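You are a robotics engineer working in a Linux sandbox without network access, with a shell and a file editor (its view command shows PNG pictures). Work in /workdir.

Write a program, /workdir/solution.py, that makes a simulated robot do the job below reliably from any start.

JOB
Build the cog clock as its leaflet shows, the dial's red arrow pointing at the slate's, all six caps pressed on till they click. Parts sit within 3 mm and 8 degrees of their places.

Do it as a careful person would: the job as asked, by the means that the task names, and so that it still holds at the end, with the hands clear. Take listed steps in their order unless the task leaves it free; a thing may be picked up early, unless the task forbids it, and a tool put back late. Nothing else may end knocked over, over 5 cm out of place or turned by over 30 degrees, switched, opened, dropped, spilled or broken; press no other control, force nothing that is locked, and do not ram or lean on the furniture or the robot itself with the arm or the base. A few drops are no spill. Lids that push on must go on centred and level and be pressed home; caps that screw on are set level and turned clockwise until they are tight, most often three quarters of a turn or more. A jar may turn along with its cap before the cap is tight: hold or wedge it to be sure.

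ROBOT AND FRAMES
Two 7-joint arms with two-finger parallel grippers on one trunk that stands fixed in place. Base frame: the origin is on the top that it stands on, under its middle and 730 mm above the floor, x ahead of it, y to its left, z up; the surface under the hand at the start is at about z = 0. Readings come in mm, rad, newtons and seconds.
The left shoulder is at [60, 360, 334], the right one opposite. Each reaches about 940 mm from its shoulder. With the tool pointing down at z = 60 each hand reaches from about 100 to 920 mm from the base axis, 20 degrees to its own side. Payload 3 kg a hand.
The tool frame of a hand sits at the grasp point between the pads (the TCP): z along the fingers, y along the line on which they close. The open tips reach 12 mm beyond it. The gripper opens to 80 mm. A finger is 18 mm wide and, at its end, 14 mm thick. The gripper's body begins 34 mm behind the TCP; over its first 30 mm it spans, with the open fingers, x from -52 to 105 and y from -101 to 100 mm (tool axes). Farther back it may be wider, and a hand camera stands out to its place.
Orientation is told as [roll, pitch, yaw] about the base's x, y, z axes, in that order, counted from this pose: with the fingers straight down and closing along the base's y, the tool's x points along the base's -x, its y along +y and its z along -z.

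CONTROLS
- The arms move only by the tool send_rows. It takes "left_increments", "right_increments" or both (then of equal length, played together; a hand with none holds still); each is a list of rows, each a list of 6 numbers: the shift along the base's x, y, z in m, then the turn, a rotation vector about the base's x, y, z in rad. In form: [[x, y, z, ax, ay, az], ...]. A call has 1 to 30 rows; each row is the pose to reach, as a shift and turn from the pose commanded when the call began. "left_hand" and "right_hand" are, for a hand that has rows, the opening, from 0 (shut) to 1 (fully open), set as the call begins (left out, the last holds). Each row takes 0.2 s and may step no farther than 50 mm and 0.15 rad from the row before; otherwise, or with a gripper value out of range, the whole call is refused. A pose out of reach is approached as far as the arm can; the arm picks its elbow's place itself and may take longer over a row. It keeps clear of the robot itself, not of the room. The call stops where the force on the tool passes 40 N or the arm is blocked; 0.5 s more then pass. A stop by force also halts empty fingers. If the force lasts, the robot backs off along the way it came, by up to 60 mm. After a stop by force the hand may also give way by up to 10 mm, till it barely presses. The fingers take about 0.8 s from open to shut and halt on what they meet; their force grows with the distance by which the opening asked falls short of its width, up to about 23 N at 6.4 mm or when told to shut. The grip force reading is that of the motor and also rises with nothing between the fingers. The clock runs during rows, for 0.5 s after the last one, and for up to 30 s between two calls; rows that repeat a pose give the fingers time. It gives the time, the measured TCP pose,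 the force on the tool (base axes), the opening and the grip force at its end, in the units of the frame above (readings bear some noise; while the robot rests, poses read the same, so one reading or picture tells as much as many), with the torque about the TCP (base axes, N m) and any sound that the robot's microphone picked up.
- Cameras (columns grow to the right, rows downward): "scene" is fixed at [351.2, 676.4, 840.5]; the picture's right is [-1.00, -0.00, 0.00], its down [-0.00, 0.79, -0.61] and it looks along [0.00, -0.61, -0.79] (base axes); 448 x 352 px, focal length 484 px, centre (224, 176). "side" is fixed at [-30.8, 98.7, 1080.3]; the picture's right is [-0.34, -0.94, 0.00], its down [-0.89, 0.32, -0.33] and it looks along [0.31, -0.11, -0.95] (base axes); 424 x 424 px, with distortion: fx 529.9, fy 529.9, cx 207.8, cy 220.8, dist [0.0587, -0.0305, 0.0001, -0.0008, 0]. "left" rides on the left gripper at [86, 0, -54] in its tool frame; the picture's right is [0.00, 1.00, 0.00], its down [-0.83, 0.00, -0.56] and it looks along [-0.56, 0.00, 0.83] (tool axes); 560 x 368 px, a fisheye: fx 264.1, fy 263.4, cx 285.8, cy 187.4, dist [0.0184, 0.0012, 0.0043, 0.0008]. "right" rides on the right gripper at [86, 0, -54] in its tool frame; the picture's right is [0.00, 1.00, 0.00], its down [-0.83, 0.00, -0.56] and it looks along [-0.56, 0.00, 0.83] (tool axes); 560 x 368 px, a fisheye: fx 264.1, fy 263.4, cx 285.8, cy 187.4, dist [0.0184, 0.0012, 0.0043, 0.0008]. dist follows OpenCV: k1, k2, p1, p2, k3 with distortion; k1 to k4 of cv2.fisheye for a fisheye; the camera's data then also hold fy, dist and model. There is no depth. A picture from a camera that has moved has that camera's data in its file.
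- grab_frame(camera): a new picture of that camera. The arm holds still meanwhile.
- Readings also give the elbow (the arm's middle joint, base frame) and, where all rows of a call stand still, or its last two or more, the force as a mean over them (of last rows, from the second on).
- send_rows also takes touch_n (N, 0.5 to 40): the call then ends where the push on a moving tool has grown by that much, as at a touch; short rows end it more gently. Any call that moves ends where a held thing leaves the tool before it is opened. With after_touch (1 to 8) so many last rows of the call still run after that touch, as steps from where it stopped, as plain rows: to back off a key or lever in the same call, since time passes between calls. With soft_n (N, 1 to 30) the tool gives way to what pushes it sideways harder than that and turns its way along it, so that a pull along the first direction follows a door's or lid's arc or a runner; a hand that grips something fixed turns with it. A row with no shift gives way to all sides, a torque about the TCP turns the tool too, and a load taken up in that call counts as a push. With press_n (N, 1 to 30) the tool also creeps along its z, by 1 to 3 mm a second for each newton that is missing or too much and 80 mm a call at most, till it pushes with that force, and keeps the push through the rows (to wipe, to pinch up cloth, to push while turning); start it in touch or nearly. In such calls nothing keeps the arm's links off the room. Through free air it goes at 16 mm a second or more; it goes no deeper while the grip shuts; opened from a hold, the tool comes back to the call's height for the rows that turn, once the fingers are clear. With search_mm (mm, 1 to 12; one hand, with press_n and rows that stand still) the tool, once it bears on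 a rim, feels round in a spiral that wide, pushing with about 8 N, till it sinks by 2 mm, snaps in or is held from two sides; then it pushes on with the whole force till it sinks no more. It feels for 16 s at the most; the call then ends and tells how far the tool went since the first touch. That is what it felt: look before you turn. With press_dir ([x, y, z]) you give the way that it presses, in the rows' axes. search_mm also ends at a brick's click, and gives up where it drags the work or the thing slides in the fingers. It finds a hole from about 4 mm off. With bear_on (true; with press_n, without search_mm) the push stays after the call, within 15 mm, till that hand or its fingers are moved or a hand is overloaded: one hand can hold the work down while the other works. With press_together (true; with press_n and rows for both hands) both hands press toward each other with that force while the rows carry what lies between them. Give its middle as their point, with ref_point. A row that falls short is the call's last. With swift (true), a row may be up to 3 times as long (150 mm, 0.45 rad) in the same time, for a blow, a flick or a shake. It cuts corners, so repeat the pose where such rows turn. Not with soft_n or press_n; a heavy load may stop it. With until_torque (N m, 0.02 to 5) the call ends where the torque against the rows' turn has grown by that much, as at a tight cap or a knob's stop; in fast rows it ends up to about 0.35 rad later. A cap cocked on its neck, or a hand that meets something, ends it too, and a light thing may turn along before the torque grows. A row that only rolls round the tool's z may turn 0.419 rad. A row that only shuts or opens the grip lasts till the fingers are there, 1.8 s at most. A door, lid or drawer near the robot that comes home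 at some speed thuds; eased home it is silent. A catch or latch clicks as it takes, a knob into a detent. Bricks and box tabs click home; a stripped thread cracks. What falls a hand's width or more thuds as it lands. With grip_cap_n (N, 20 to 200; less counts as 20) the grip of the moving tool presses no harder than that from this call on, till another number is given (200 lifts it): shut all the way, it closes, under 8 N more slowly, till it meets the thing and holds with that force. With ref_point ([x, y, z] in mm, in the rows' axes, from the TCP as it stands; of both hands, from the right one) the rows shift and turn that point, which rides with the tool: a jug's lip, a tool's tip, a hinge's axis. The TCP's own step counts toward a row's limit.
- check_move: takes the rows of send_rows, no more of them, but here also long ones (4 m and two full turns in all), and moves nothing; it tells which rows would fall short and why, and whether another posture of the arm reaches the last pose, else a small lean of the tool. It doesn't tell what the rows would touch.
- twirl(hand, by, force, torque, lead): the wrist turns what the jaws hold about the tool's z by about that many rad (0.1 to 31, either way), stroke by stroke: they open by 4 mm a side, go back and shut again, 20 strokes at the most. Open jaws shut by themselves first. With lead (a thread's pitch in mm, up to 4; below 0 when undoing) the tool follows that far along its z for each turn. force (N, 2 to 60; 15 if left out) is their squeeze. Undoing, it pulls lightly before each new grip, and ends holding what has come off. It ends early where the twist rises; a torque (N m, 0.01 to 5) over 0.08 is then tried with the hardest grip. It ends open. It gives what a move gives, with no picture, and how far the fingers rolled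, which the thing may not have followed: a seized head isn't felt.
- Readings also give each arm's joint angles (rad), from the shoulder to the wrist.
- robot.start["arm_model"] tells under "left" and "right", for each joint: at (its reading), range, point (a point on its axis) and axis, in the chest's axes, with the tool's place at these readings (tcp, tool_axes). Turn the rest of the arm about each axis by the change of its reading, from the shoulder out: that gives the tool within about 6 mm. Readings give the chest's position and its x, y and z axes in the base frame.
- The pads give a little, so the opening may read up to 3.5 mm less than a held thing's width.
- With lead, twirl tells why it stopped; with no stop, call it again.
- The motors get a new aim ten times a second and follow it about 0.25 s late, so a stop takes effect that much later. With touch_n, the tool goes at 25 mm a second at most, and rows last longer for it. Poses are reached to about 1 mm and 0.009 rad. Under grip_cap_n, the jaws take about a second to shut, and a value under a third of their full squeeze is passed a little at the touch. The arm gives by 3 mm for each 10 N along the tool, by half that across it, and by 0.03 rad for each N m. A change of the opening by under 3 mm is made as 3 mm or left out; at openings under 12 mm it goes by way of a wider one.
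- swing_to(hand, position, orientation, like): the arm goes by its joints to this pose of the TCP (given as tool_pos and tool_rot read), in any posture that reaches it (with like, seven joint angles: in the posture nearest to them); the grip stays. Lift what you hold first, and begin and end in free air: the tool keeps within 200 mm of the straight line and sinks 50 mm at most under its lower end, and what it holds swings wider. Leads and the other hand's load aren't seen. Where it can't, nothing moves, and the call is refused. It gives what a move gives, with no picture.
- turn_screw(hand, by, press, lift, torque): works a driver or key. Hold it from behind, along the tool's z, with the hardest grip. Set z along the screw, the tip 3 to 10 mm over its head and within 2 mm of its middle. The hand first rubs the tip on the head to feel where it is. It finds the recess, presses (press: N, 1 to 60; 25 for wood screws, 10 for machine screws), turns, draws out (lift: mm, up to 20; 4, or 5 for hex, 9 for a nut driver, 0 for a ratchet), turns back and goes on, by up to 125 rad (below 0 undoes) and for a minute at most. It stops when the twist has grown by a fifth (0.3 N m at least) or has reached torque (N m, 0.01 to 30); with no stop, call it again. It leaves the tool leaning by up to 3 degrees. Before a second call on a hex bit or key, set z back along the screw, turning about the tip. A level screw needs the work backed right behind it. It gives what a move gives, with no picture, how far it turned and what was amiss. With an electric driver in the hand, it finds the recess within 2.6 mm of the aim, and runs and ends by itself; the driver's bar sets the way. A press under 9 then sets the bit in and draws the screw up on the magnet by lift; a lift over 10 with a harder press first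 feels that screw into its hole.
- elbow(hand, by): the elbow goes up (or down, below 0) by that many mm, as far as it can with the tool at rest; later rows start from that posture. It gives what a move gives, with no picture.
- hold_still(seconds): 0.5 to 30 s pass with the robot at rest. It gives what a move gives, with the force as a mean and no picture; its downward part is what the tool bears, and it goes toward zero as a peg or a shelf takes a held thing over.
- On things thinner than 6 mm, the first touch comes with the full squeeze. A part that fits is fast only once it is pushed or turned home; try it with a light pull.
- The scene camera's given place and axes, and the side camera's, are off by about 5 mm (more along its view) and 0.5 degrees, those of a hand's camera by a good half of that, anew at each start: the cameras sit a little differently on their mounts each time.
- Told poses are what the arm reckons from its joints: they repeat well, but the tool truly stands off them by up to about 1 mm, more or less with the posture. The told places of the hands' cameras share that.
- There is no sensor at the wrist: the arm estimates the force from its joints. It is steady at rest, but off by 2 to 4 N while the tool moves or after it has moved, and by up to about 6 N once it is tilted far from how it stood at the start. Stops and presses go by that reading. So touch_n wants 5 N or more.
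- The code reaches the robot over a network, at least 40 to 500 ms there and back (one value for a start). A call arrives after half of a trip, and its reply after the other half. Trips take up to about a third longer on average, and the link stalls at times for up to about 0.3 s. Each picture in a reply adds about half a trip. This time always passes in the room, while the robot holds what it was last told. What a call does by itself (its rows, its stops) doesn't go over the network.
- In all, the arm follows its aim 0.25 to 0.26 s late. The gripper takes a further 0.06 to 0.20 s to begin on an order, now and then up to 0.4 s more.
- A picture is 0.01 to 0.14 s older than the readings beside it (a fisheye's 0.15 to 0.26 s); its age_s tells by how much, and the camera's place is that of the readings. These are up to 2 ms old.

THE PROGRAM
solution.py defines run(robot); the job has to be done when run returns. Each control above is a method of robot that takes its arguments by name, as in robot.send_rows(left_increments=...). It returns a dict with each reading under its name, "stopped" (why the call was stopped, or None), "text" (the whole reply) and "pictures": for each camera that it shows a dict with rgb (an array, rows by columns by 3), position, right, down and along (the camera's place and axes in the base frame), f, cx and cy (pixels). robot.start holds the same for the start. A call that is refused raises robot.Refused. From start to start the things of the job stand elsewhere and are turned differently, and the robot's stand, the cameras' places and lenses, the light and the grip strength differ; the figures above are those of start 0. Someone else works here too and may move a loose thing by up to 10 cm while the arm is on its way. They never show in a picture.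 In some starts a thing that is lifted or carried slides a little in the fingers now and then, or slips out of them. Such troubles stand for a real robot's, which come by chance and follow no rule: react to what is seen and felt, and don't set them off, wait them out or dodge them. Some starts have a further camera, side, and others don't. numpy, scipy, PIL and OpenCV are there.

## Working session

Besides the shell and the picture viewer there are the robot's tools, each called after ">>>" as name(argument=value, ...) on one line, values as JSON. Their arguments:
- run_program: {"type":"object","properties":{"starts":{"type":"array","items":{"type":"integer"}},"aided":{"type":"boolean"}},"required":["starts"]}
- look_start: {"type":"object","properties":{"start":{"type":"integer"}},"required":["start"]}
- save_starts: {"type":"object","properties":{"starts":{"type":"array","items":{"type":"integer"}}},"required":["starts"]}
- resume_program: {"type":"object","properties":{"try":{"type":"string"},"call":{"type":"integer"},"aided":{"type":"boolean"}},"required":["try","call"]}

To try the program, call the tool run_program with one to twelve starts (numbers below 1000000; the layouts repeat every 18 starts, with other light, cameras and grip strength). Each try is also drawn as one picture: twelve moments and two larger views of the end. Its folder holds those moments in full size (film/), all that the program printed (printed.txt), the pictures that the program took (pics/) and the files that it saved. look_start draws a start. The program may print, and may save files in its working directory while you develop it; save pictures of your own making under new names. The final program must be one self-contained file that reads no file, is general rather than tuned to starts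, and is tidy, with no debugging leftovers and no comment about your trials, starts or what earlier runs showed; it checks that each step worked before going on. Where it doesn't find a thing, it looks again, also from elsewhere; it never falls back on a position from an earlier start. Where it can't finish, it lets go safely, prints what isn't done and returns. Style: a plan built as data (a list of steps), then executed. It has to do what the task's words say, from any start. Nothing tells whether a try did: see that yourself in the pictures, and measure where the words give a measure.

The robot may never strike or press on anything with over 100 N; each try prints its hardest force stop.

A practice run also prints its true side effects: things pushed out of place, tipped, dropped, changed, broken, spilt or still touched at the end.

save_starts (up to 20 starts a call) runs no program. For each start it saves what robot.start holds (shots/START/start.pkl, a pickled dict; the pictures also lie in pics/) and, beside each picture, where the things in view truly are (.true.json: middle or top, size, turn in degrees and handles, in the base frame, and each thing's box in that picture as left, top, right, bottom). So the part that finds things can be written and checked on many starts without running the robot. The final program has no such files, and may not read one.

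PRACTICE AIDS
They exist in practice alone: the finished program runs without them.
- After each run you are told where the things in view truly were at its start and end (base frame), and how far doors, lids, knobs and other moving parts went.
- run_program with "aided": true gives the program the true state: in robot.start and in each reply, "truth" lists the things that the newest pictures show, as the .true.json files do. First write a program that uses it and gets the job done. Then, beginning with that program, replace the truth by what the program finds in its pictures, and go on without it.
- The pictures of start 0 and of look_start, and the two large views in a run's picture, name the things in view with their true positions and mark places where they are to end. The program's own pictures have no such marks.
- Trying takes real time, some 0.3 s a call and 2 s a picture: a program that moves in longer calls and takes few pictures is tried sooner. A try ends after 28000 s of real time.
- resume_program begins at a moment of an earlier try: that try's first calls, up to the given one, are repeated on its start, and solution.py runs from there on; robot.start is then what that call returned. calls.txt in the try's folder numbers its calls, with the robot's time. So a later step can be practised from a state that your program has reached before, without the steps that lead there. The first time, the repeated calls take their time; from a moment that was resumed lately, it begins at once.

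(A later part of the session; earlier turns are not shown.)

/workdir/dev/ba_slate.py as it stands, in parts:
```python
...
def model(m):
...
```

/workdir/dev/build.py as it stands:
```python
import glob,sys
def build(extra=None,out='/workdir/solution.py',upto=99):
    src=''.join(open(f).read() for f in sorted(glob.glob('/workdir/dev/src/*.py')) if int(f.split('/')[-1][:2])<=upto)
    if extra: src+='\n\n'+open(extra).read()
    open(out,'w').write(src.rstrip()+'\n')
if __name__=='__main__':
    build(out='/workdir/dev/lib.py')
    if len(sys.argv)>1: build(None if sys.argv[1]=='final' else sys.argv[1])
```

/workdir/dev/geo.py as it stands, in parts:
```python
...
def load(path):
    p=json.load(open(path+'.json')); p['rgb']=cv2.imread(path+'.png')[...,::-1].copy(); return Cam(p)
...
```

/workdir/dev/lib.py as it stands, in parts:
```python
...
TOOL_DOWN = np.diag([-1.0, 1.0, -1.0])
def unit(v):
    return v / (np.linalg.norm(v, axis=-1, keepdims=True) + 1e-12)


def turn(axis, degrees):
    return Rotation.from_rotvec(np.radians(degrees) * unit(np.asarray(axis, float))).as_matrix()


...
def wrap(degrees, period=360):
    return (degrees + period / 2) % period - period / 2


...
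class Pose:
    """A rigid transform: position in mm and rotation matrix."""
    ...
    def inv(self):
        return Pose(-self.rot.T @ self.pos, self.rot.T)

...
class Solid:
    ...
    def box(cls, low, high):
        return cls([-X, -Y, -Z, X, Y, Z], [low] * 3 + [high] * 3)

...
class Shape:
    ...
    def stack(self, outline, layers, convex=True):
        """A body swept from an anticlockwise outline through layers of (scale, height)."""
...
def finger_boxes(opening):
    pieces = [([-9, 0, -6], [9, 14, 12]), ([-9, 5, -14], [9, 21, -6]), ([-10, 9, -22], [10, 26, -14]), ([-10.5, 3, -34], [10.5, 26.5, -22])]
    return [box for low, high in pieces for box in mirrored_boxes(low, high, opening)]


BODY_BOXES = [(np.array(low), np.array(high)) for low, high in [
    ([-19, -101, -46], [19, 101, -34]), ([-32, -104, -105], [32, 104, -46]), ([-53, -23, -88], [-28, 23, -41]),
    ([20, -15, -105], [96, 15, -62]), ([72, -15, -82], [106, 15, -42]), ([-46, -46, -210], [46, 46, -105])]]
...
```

View /workdir/view/a.png

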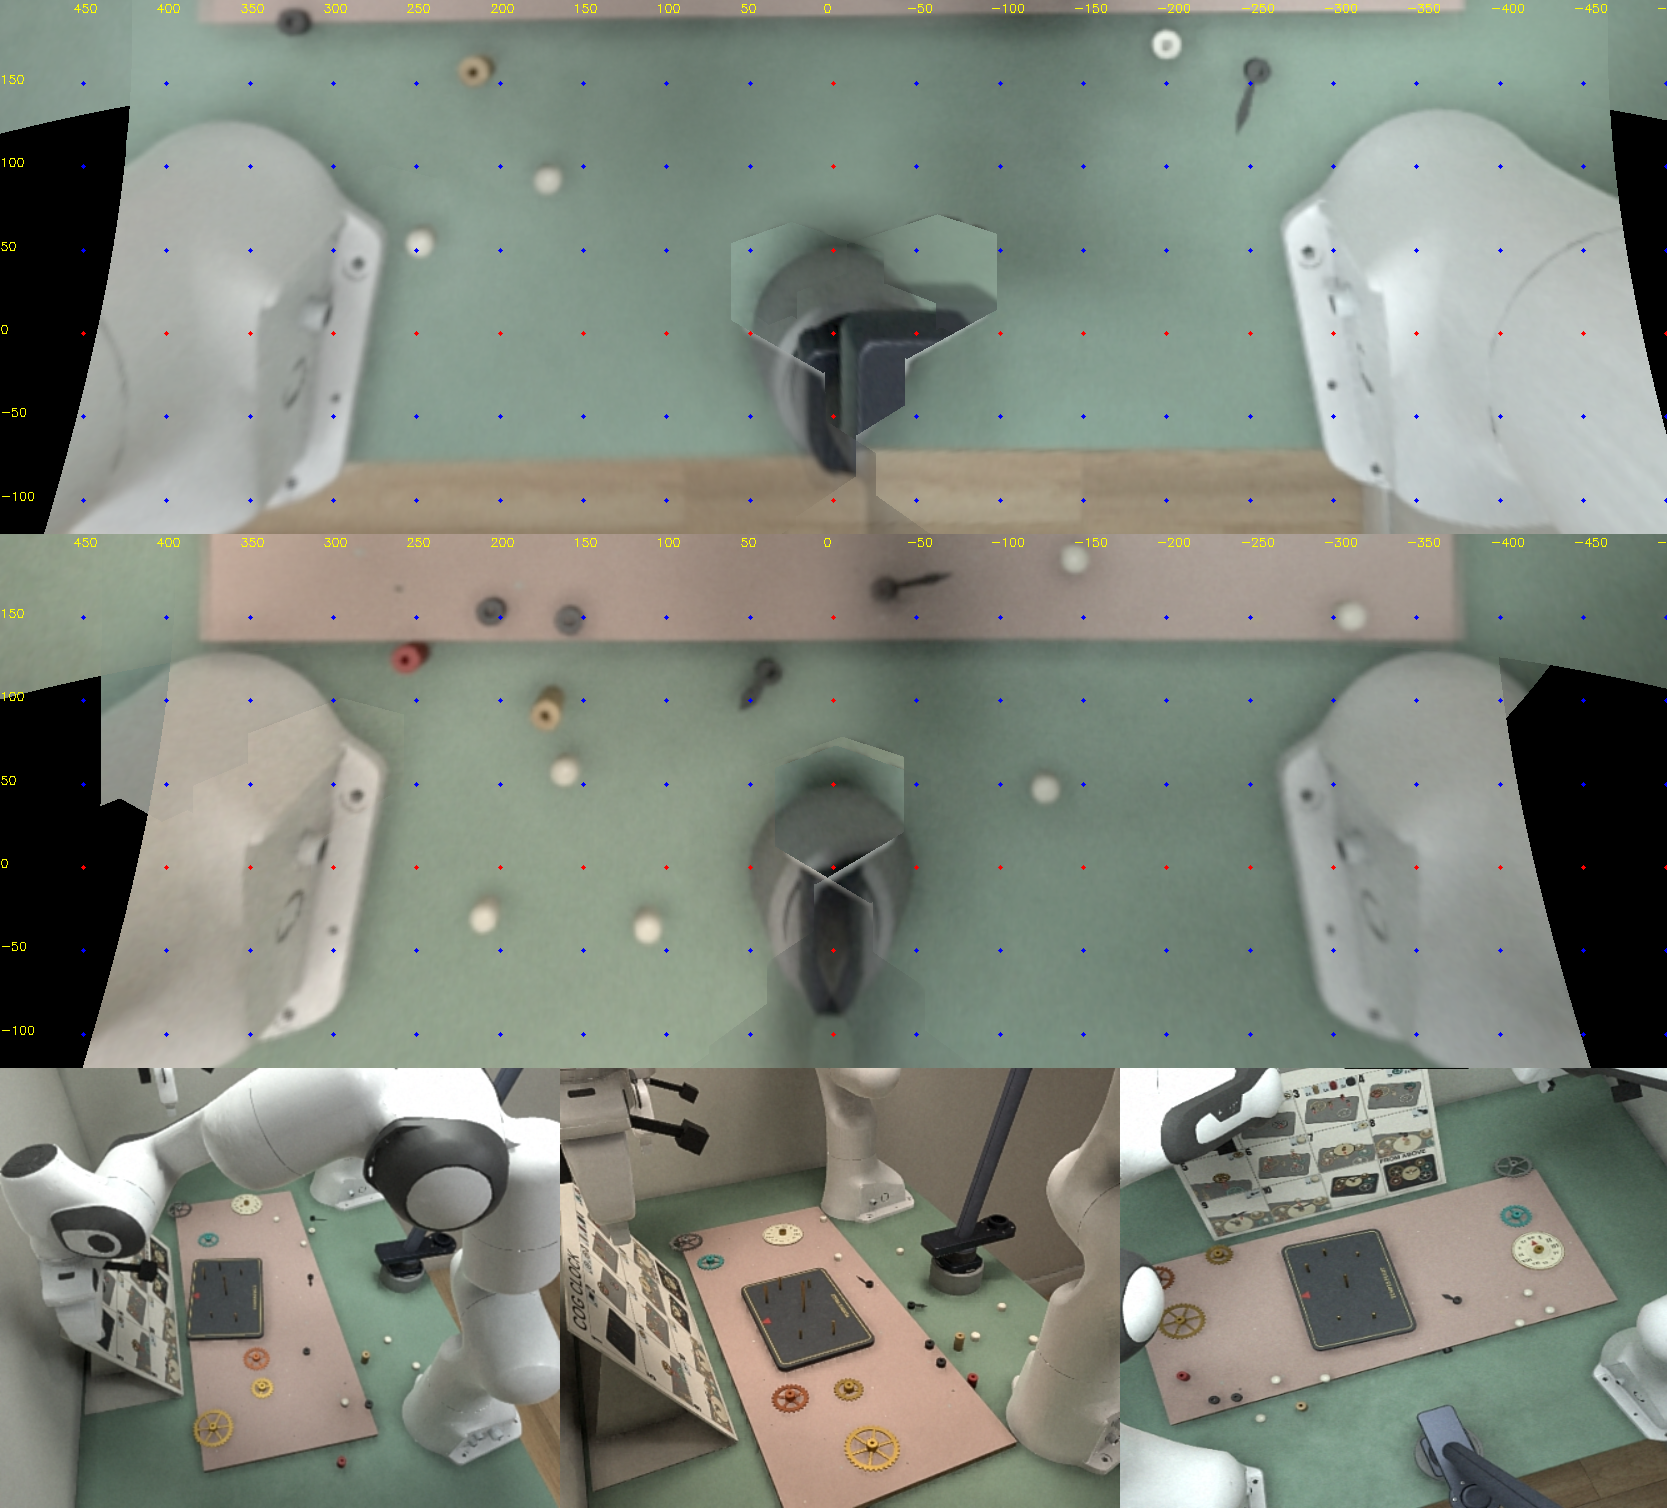

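```bash
cd /workdir; python - <<'E'
import pickle,json
s=pickle.load(open('shots/9/start.pkl','rb'))
print(s.keys())
for h in('left','right'):
    m=s['arm_model'][h]
    for k,v in m.items():
        if isinstance(v,list) and isinstance(v[0],dict):
            for j in v: print(h,k,j)
        else: print(h,k,v)
for i in range(18):
    s=pickle.load(open(f'shots/{i}/start.pkl','rb')); print(i,s['left_tool_pos'],s['right_tool_pos'],s['left_tool_rot'],s['chest position'],s['left_joint angles'][:3])
E
grep -rh "fall short\|posture\|lean" runs/*/printed.txt | cut -c1-400 | sort | uniq | head
```

```text
dict_keys(['stopped', 'text', 'time', 'left_tool_pos', 'left_tool_rot', 'left_contact_force', 'left_torque', 'left_gripper_width', 'left_grasp_force', 'left_joint angles', 'left_elbow', 'right_tool_pos', 'right_tool_rot', 'right_contact_force', 'right_torque', 'right_gripper_width', 'right_grasp_force', 'right_joint angles', 'right_elbow', 'chest position', 'chest axes', 'pictures', 'arm_model'])
left at [0.31102, 0.00471, 0.08447, 2.00172, 0.00017, 1.13569, 0.39375]
left range [[-2.86234, 2.86234], [-1.72788, 1.72788], [-2.86234, 2.86234], [0.10472, 3.03687], [-2.86234, 2.86234], [-0.57596, 3.12414], [-3.64774, 2.07694]]
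left point [[60.0, 360.0, 0.0], [60.0, 360.0, 0.0], [61.4, 359.5, 316.0], [137.5, 327.8, 315.6], [490.9, 180.3, 228.4], [490.9, 180.3, 228.4], [572.1, 146.3, 121.4]]
left axis [[0.0, 0.0, -1.0], [0.306, 0.952, 0.0], [-0.0044, 0.0014, -1.0], [0.3851, 0.9229, -0.0004], [-0.8366, 0.3493, 0.4219], [0.385, 0.9229, -0.0006], [0.0006, 0.0004, 1.0]]
left slides [False, False, False, False, False, False, False]
left tcp [572.0, 146.3, 21.4]
left tool_axes [[-1.0, 0.0016, 0.0006], [0.0016, 1.0, -0.0004], [-0.0006, -0.0004, -1.0]]
right at [0.07697, -0.2166, 0.06964, 2.49896, 0.02129, 0.86045, 0.12985]
right range [[-2.86234, 2.86234], [-1.72788, 1.72788], [-2.86234, 2.86234], [0.10472, 3.03687], [-2.86234, 2.86234], [-0.57596, 3.12414], [-3.64774, 2.07694]]
right point [[60.0, -360.0, 0.0], [60.0, -360.0, 0.0], [-7.7, -365.2, 308.7], [72.0, -353.3, 326.3], [413.4, -306.3, 137.9], [413.4, -306.3, 137.9], [500.4, -294.7, 30.7]]
right axis [[0.0, 0.0, 1.0], [-0.0769, 0.997, 0.0], [-0.2143, -0.0165, 0.9766], [-0.1445, 0.9894, -0.0149], [0.7504, 0.0997, -0.6534], [-0.1307, 0.9914, 0.0011], [-0.0018, 0.0009, -1.0]]
right slides [False, False, False, False, False, False, False]
right tcp [500.2, -294.6, -69.3]
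right tool_axes [[-1.0, -0.0013, 0.0018], [-0.0013, 1.0, 0.0009], [-0.0018, 0.0009, -1.0]]
0 [624.2, 120.3, 256.6] [504.5, -358.4, 324.8] [0.0, 0.0, 0.0] [0.0, -0.0, 334.2] [0.316, 0.271, 0.093]
1 [573.7, 143.2, 331.9] [540.9, -277.5, 302.9] [-0.002, 0.0, -0.002] [0.2, 0.1, 334.1] [0.309, 0.031, 0.091]
2 [587.3, -58.9, 319.7] [434.1, -513.5, 254.8] [0.0, 0.0, 0.0] [-0.1, -0.0, 334.1] [0.597, 0.4, 0.089]
3 [641.7, 116.2, 324.9] [529.5, -317.1, 322.3] [0.0, 0.0, 0.0] [-0.1, 0.2, 333.9] [0.265, 0.258, 0.145]
4 [639.1, 161.2, 259.9] [478.5, -329.0, 342.7] [0.0, 0.0, 0.0] [0.0, 0.0, 334.1] [0.227, 0.264, 0.112]
5 [573.7, 128.7, 316.7] [560.2, -248.2, 331.2] [0.0, 0.0, 0.002] [0.0, 0.2, 334.0] [0.305, 0.061, 0.12]
6 [571.6, -21.0, 303.7] [358.3, -469.0, 304.2] [0.0, 0.0, 0.002] [-0.0, 0.0, 333.8] [0.574, 0.295, 0.073]
7 [643.3, 119.3, 252.1] [545.6, -304.9, 282.6] [0.0, 0.003, 0.0] [0.0, 0.0, 334.1] [0.264, 0.33, 0.14]
8 [592.6, 205.5, 294.4] [623.8, -301.8, 293.4] [0.0, 0.002, 0.0] [-0.1, -0.0, 334.2] [0.216, 0.059, 0.066]
9 [572.0, 146.5, 355.2] [500.4, -294.4, 264.8] [0.0, 0.0, -0.002] [-0.2, 0.0, 333.9] [0.311, 0.005, 0.084]
10 [562.8, 150.4, 257.4] [507.2, -291.4, 265.2] [0.0, 0.002, 0.003] [-0.1, -0.1, 334.0] [0.312, 0.079, 0.084]
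11 [577.0, 188.9, 256.5] [576.4, -311.1, 279.4] [0.0, -0.002, 0.0] [-0.1, -0.0, 334.1] [0.237, 0.079, 0.084]
12 [545.0, -21.3, 350.5] [401.2, -361.9, 308.3] [0.002, -0.002, -0.002] [0.0, -0.1, 334.1] [0.579, 0.197, 0.094]
13 [550.4, -101.7, 281.5] [389.6, -564.4, 346.6] [0.002, 0.002, 0.002] [0.0, 0.1, 334.1] [0.567, 0.436, 0.225]
14 [485.3, -1.1, 331.5] [484.1, -500.1, 333.5] [0.0, 0.0, 0.002] [0.0, -0.0, 334.0] [0.606, 0.031, 0.099]
15 [669.6, 199.5, 334.9] [440.7, -345.1, 350.0] [0.0, 0.0, 0.0] [-0.1, 0.1, 334.0] [0.188, 0.248, 0.077]
16 [669.8, 53.7, 249.7] [581.5, -354.6, 275.2] [0.0, 0.0, 0.0] [0.0, 0.1, 334.1] [0.48, 0.483, -0.017]
17 [625.7, -36.7, 324.4] [573.2, -359.3, 240.7] [-0.002, -0.002, 0.0] [-0.0, -0.1, 334.0] [0.553, 0.457, 0.073]
right hand would fall short: row 1 (row 1: the arm would meet the other arm; short by 183.0 mm and 0.0 rad; no clear posture reaches the last pose from here)
```

```bash
cd /workdir; cat > dev/src/40_linkage.py <<'E'
# ---------------------------------------------------------------- the arms' build

SIDES = {"left": 1, "right": -1}


def beads(start, end, radius):
    """A rod as a row of balls: x, y, z and radius."""
    n = int(np.linalg.norm(np.subtract(end, start)) / (0.5 * radius)) + 2
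    return np.c_[np.linspace(start, end, n), [radius] * n]


POST = np.vstack([beads([0, 0, 0], [0, 0, 40], 52), beads([-110, 0, 115], [55, 0, 115], 36), beads([0, 0, 130], [0, 0, 900], 28)])
FEET = {side: np.vstack([beads([60, 360 * s, 0], [60, 360 * s, 280], 68), beads([-30, 360 * s, 0], [-30, 360 * s, 70], 66),
                         beads([55, 286 * s, 2], [-80, 310 * s, 2], 18)]) for side, s in SIDES.items()}


def box_points(low, high, spacing):
    """Points on the faces of a box."""
    axes = [np.linspace(a, b, int(np.ceil((b - a) / spacing)) + 1) for a, b in zip(low, high)]
    points = np.array(list(product(*axes)))
    return points[np.any((points == low) | (points == high), axis=1)]


HAND_POINTS = np.vstack([box_points(*box, 36) for box in finger_boxes(30) + BODY_BOXES[:-1]])


def ball_gap(a, b):
    """The least gap between two sets of balls; the first may be a stack of sets."""
    squares = (a[..., :3] ** 2).sum(-1)[..., None] + (b[:, :3] ** 2).sum(-1) - 2 * a[..., :3] @ b[:, :3].T
    return (np.sqrt(np.maximum(squares, 0)) - a[..., 3:] - b[:, 3]).min(axis=(-1, -2))


class Linkage:
    """The joints of one arm. Methods take a stack of postures, one row of seven angles each."""

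    REST = np.array([0, 0.2, 0, 2.3, 0, 0.65, 0])

    def __init__(self, model, chest):
        self.zero, self.limits = np.array(model["at"]), np.array(model["range"])
        self.points, self.axes = chest @ model["point"], unit(np.array(model["axis"])) @ chest.rot.T
        self.tool = chest @ Pose(model["tcp"], Rotation.from_matrix(np.array(model["tool_axes"]).T).as_matrix())

    def chain(self, postures):
        """The joints' points and axes, and the tool's position and rotation."""
        rot, shift = np.tile(np.eye(3), (len(postures), 1, 1)), np.zeros((len(postures), 3))
        points, axes = [], []
        for point, axis, change in zip(self.points, self.axes, (postures - self.zero).T):
            points.append(rot @ point + shift)
            axes.append(rot @ axis)
            rot = rot @ Rotation.from_rotvec(np.outer(change, axis)).as_matrix()
            shift = points[-1] - rot @ point
        return np.stack(points, 1), np.stack(axes, 1), rot @ self.tool.pos + shift, rot @ self.tool.rot

    def poses(self, postures):
        return [Pose(*pair) for pair in zip(*self.chain(postures)[2:])]

    def solve(self, poses):
        """Elbow-up postures for the tool poses, and how far each stays from the joints' limits (below 0: out of reach)."""
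        pos, rot = np.array([p.pos for p in poses]), np.array([p.rot for p in poses])
        wrist = pos - 207 * rot[:, :, 2] - self.points[0]
        postures = np.tile(self.REST, (len(poses), 1))
        postures[:, 0] = np.sign(self.axes[0, 2]) * np.arctan2(wrist[:, 1], wrist[:, 0])
        _, axes, _, now = self.chain(postures)
        twist = (Rotation.from_matrix(rot @ now.transpose(0, 2, 1)).as_rotvec() * axes[:, 6]).sum(1)
        middle = self.limits[6].mean()
        postures[:, 6] = middle + wrap(twist - middle, 2 * np.pi)
        for round_ in range(25):
            points, axes, tip, now = self.chain(postures)
            error = np.c_[(pos - tip) / 300, Rotation.from_matrix(rot @ now.transpose(0, 2, 1)).as_rotvec()]
            slope = np.concatenate([np.cross(axes, tip[:, None] - points) / 300, axes], 2)
            inverse = slope @ np.linalg.inv(slope.transpose(0, 2, 1) @ slope + 2e-3 * np.eye(6))
            bias = -0.3 * postures * [0, 0, round_ < 18, 0, 0, 0, 0]
            step = bias + np.einsum("nij,nj->ni", inverse, error - np.einsum("nij,ni->nj", slope, bias))
            postures = np.clip(postures + np.clip(step, -0.4, 0.4), *self.limits.T)
        slack = np.minimum(postures - self.limits[:, 0], self.limits[:, 1] - postures).min(axis=1)
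        return postures, np.where(np.linalg.norm(error, axis=1) < 0.005, slack, -1)

    def balls(self, postures):
        """The arm as balls: those from the shoulder to the forearm, and those of the wrist and the hand."""
        points, axes, tip, rot = self.chain(postures)

        def rod(start, end, radius, n):
            return np.concatenate([np.linspace(start, end, n, axis=1), np.full((len(postures), n, 1), radius)], 2)

        shoulder, elbow, wrist, flange = points[:, 1], points[:, 3], points[:, 5], points[:, 6]
        bend = elbow + 82 * unit(np.cross(axes[:, 3], axes[:, 4])) * np.sign((np.cross(axes[:, 3], axes[:, 4]) * (wrist - elbow)).sum(1))[:, None]
        upper = [rod(shoulder - 65 * axes[:, 1], shoulder + 65 * axes[:, 1], 62, 3), rod(shoulder, points[:, 2], 60, 7),
                 rod(elbow - 55 * axes[:, 3], elbow + 55 * axes[:, 3], 58, 3), rod(bend, (bend + 2 * wrist) / 3, 60, 6)]
        lower = [rod(wrist - 40 * axes[:, 5], wrist + 75 * axes[:, 5], 52, 3), rod(flange + 90 * rot[:, :, 2], flange - 35 * rot[:, :, 2], 48, 4)]
        hand = np.einsum("nij,kj->nki", rot, HAND_POINTS) + tip[:, None]
        return np.concatenate(upper, 1), np.concatenate([*lower, np.pad(hand, ((0, 0), (0, 0), (0, 1)))], 1)


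E
python dev/build.py; cat > /tmp/a.py <<'E'
import sys; sys.path.insert(0,'dev')
from lib import *; import lib,data,pickle,time
np.set_printoptions(precision=2,suppress=True,linewidth=200)
s=pickle.load(open('shots/9/start.pkl','rb')); chest=Pose(s['chest position'],np.array(s['chest axes']).T)
L={h:Linkage(s['arm_model'][h],chest) for h in SIDES}
for h in SIDES:
    P,A,t,R=L[h].chain(np.array([s[h+'_joint angles']])); print(t,s[h+'_tool_pos'],P[0,3],s[h+'_elbow']); print(P[0],len(HAND_POINTS)); print(L[h].balls(np.array([s[h+'_joint angles']]))[0][0,-6:])
C=[(y,t) for y in range(-180,180,15) for t in(-45,-30,-15,0,15,30)]
for pt in [(-24,205),(-29,111),(5,236),(61,244),(152,-307),(128,250),(33,-218),(79,59),(146,-427),(166,447),(177,349),(259,-278),(400,0)]:
  for h in SIDES:
    poses=[Pose([*pt,16],turn(Z,y)@TOOL_DOWN@turn(Y,t)) for y,t in C]
    t0=time.time(); q,sl=L[h].solve(poses); up,lo=L[h].balls(q)
    o='left' if h=='right' else 'right'
    g=np.minimum(ball_gap(lo,np.vstack([POST,FEET[h],FEET[o]])),ball_gap(up,np.vstack([POST,FEET[o]])))
    ok=(sl>0.05)&(g>0); b=np.argsort(-(np.minimum(g,40)*ok-0.3*np.abs([c[1] for c in C])+100*ok))[:3]
    print(pt,h,'reach',(sl>0.05).sum(),'clear',ok.sum(),[(C[i],round(g[i]),round(sl[i],2)) for i in b if ok[i]],round(time.time()-t0,2))
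E
python /tmp/a.py | sed 's/np.float64//g'
```

```text
[[571.73 146.86 354.98]] [572.0, 146.5, 355.2] [137.27 327.86 649.48] [137.0, 327.9, 650.0]
[[ 59.66 360.02 333.9 ]
 [ 59.66 360.02 333.9 ]
 [ 61.14 359.5  649.9 ]
 [137.27 327.86 649.48]
 [490.76 180.7  562.06]
 [490.76 180.7  562.06]
 [571.9  146.81 454.98]] 218
[[169.26 314.58 723.8   60.  ]
 [212.13 296.73 702.23  60.  ]
 [254.99 278.88 680.67  60.  ]
 [297.86 261.03 659.1   60.  ]
 [340.73 243.18 637.54  60.  ]
 [383.59 225.32 615.97  60.  ]]
[[ 500.13 -294.26  264.35]] [500.4, -294.4, 264.8] [  72.13 -353.23  660.19] [72.0, -353.3, 660.0]
[[  59.94 -359.98  333.9 ]
 [  59.94 -359.98  333.9 ]
 [  -7.57 -365.19  642.64]
 [  72.13 -353.23  660.19]
 [ 413.38 -305.98  471.57]
 [ 413.38 -305.98  471.57]
 [ 500.35 -294.33  364.35]] 218
[[ 125.05 -344.52  722.22   60.  ]
 [ 163.5  -339.38  688.8    60.  ]
 [ 201.94 -334.24  655.38   60.  ]
 [ 240.38 -329.1   621.96   60.  ]
 [ 278.83 -323.97  588.54   60.  ]
 [ 317.27 -318.83  555.12   60.  ]]
(-24, 205) left reach 11 clear 9 [((75, -45), 27, (0.21)), ((120, -45), 24, (0.14)), ((30, -45), 23, (0.19))] 0.13
(-24, 205) right reach 121 clear 0 [] 0.06
(-29, 111) left reach 73 clear 2 [((135, 30), 12, (0.17)), ((120, 30), 7, (0.15))] 0.06
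(-29, 111) right reach 112 clear 0 [] 0.06
(5, 236) left reach 8 clear 6 [((75, -45), 2, (0.1)), ((90, -45), 2, (0.09)), ((60, -45), 2, (0.1))] 0.06
(5, 236) right reach 121 clear 0 [] 0.06
(61, 244) left reach 0 clear 0 [] 0.06
(61, 244) right reach 121 clear 0 [] 0.06
(152, -307) left reach 117 clear 0 [] 0.06
(152, -307) right reach 0 clear 0 [] 0.06
(128, 250) left reach 6 clear 6 [((120, -45), 21, (0.08)), ((135, -45), 20, (0.08)), ((105, -45), 20, (0.08))] 0.06
(128, 250) right reach 121 clear 26 [((120, -15), 16, (0.79)), ((135, -15), 16, (0.89)), ((105, -15), 16, (0.71))] 0.06
(33, -218) left reach 122 clear 0 [] 0.06
(33, -218) right reach 9 clear 7 [((-75, -45), 15, (0.12)), ((-90, -45), 15, (0.12)), ((-60, -45), 14, (0.12))] 0.06
(79, 59) left reach 94 clear 10 [((-150, -30), 4, (0.25)), ((-135, -30), 4, (0.24)), ((-165, -30), 3, (0.26))] 0.06
(79, 59) right reach 112 clear 13 [((-150, -30), 4, (0.68)), ((-135, -30), 4, (0.73)), ((-165, -30), 3, (0.63))] 0.07
(146, -427) left reach 81 clear 0 [] 0.07
(146, -427) right reach 0 clear 0 [] 0.06
(166, 447) left reach 8 clear 8 [((-135, -45), 28, (0.1)), ((-150, -45), 28, (0.1)), ((-120, -45), 28, (0.1))] 0.06
(166, 447) right reach 46 clear 0 [] 0.06
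(177, 349) left reach 2 clear 2 [((-180, -45), 9, (0.05)), ((165, -45), 9, (0.05))] 0.07
(177, 349) right reach 107 clear 9 [((-180, -30), 7, (0.65)), ((165, -30), 7, (0.73)), ((-165, -30), 6, (0.55))] 0.06
(259, -278) left reach 116 clear 105 [((-180, -15), 42, (0.86)), ((-165, -15), 43, (0.88)), ((-150, -15), 42, (0.9))] 0.07
(259, -278) right reach 56 clear 56 [((-60, 15), 42, (0.09)), ((-45, 15), 46, (0.07)), ((-75, 15), 42, (0.1))] 0.06
(400, 0) left reach 116 clear 113 [((-180, 0), 150, (0.67)), ((-165, 0), 150, (0.67)), ((-150, 0), 150, (0.67))] 0.07
(400, 0) right reach 116 clear 113 [((-180, 0), 150, (0.67)), ((-165, 0), 150, (0.67)), ((-150, 0), 150, (0.67))] 0.07
```

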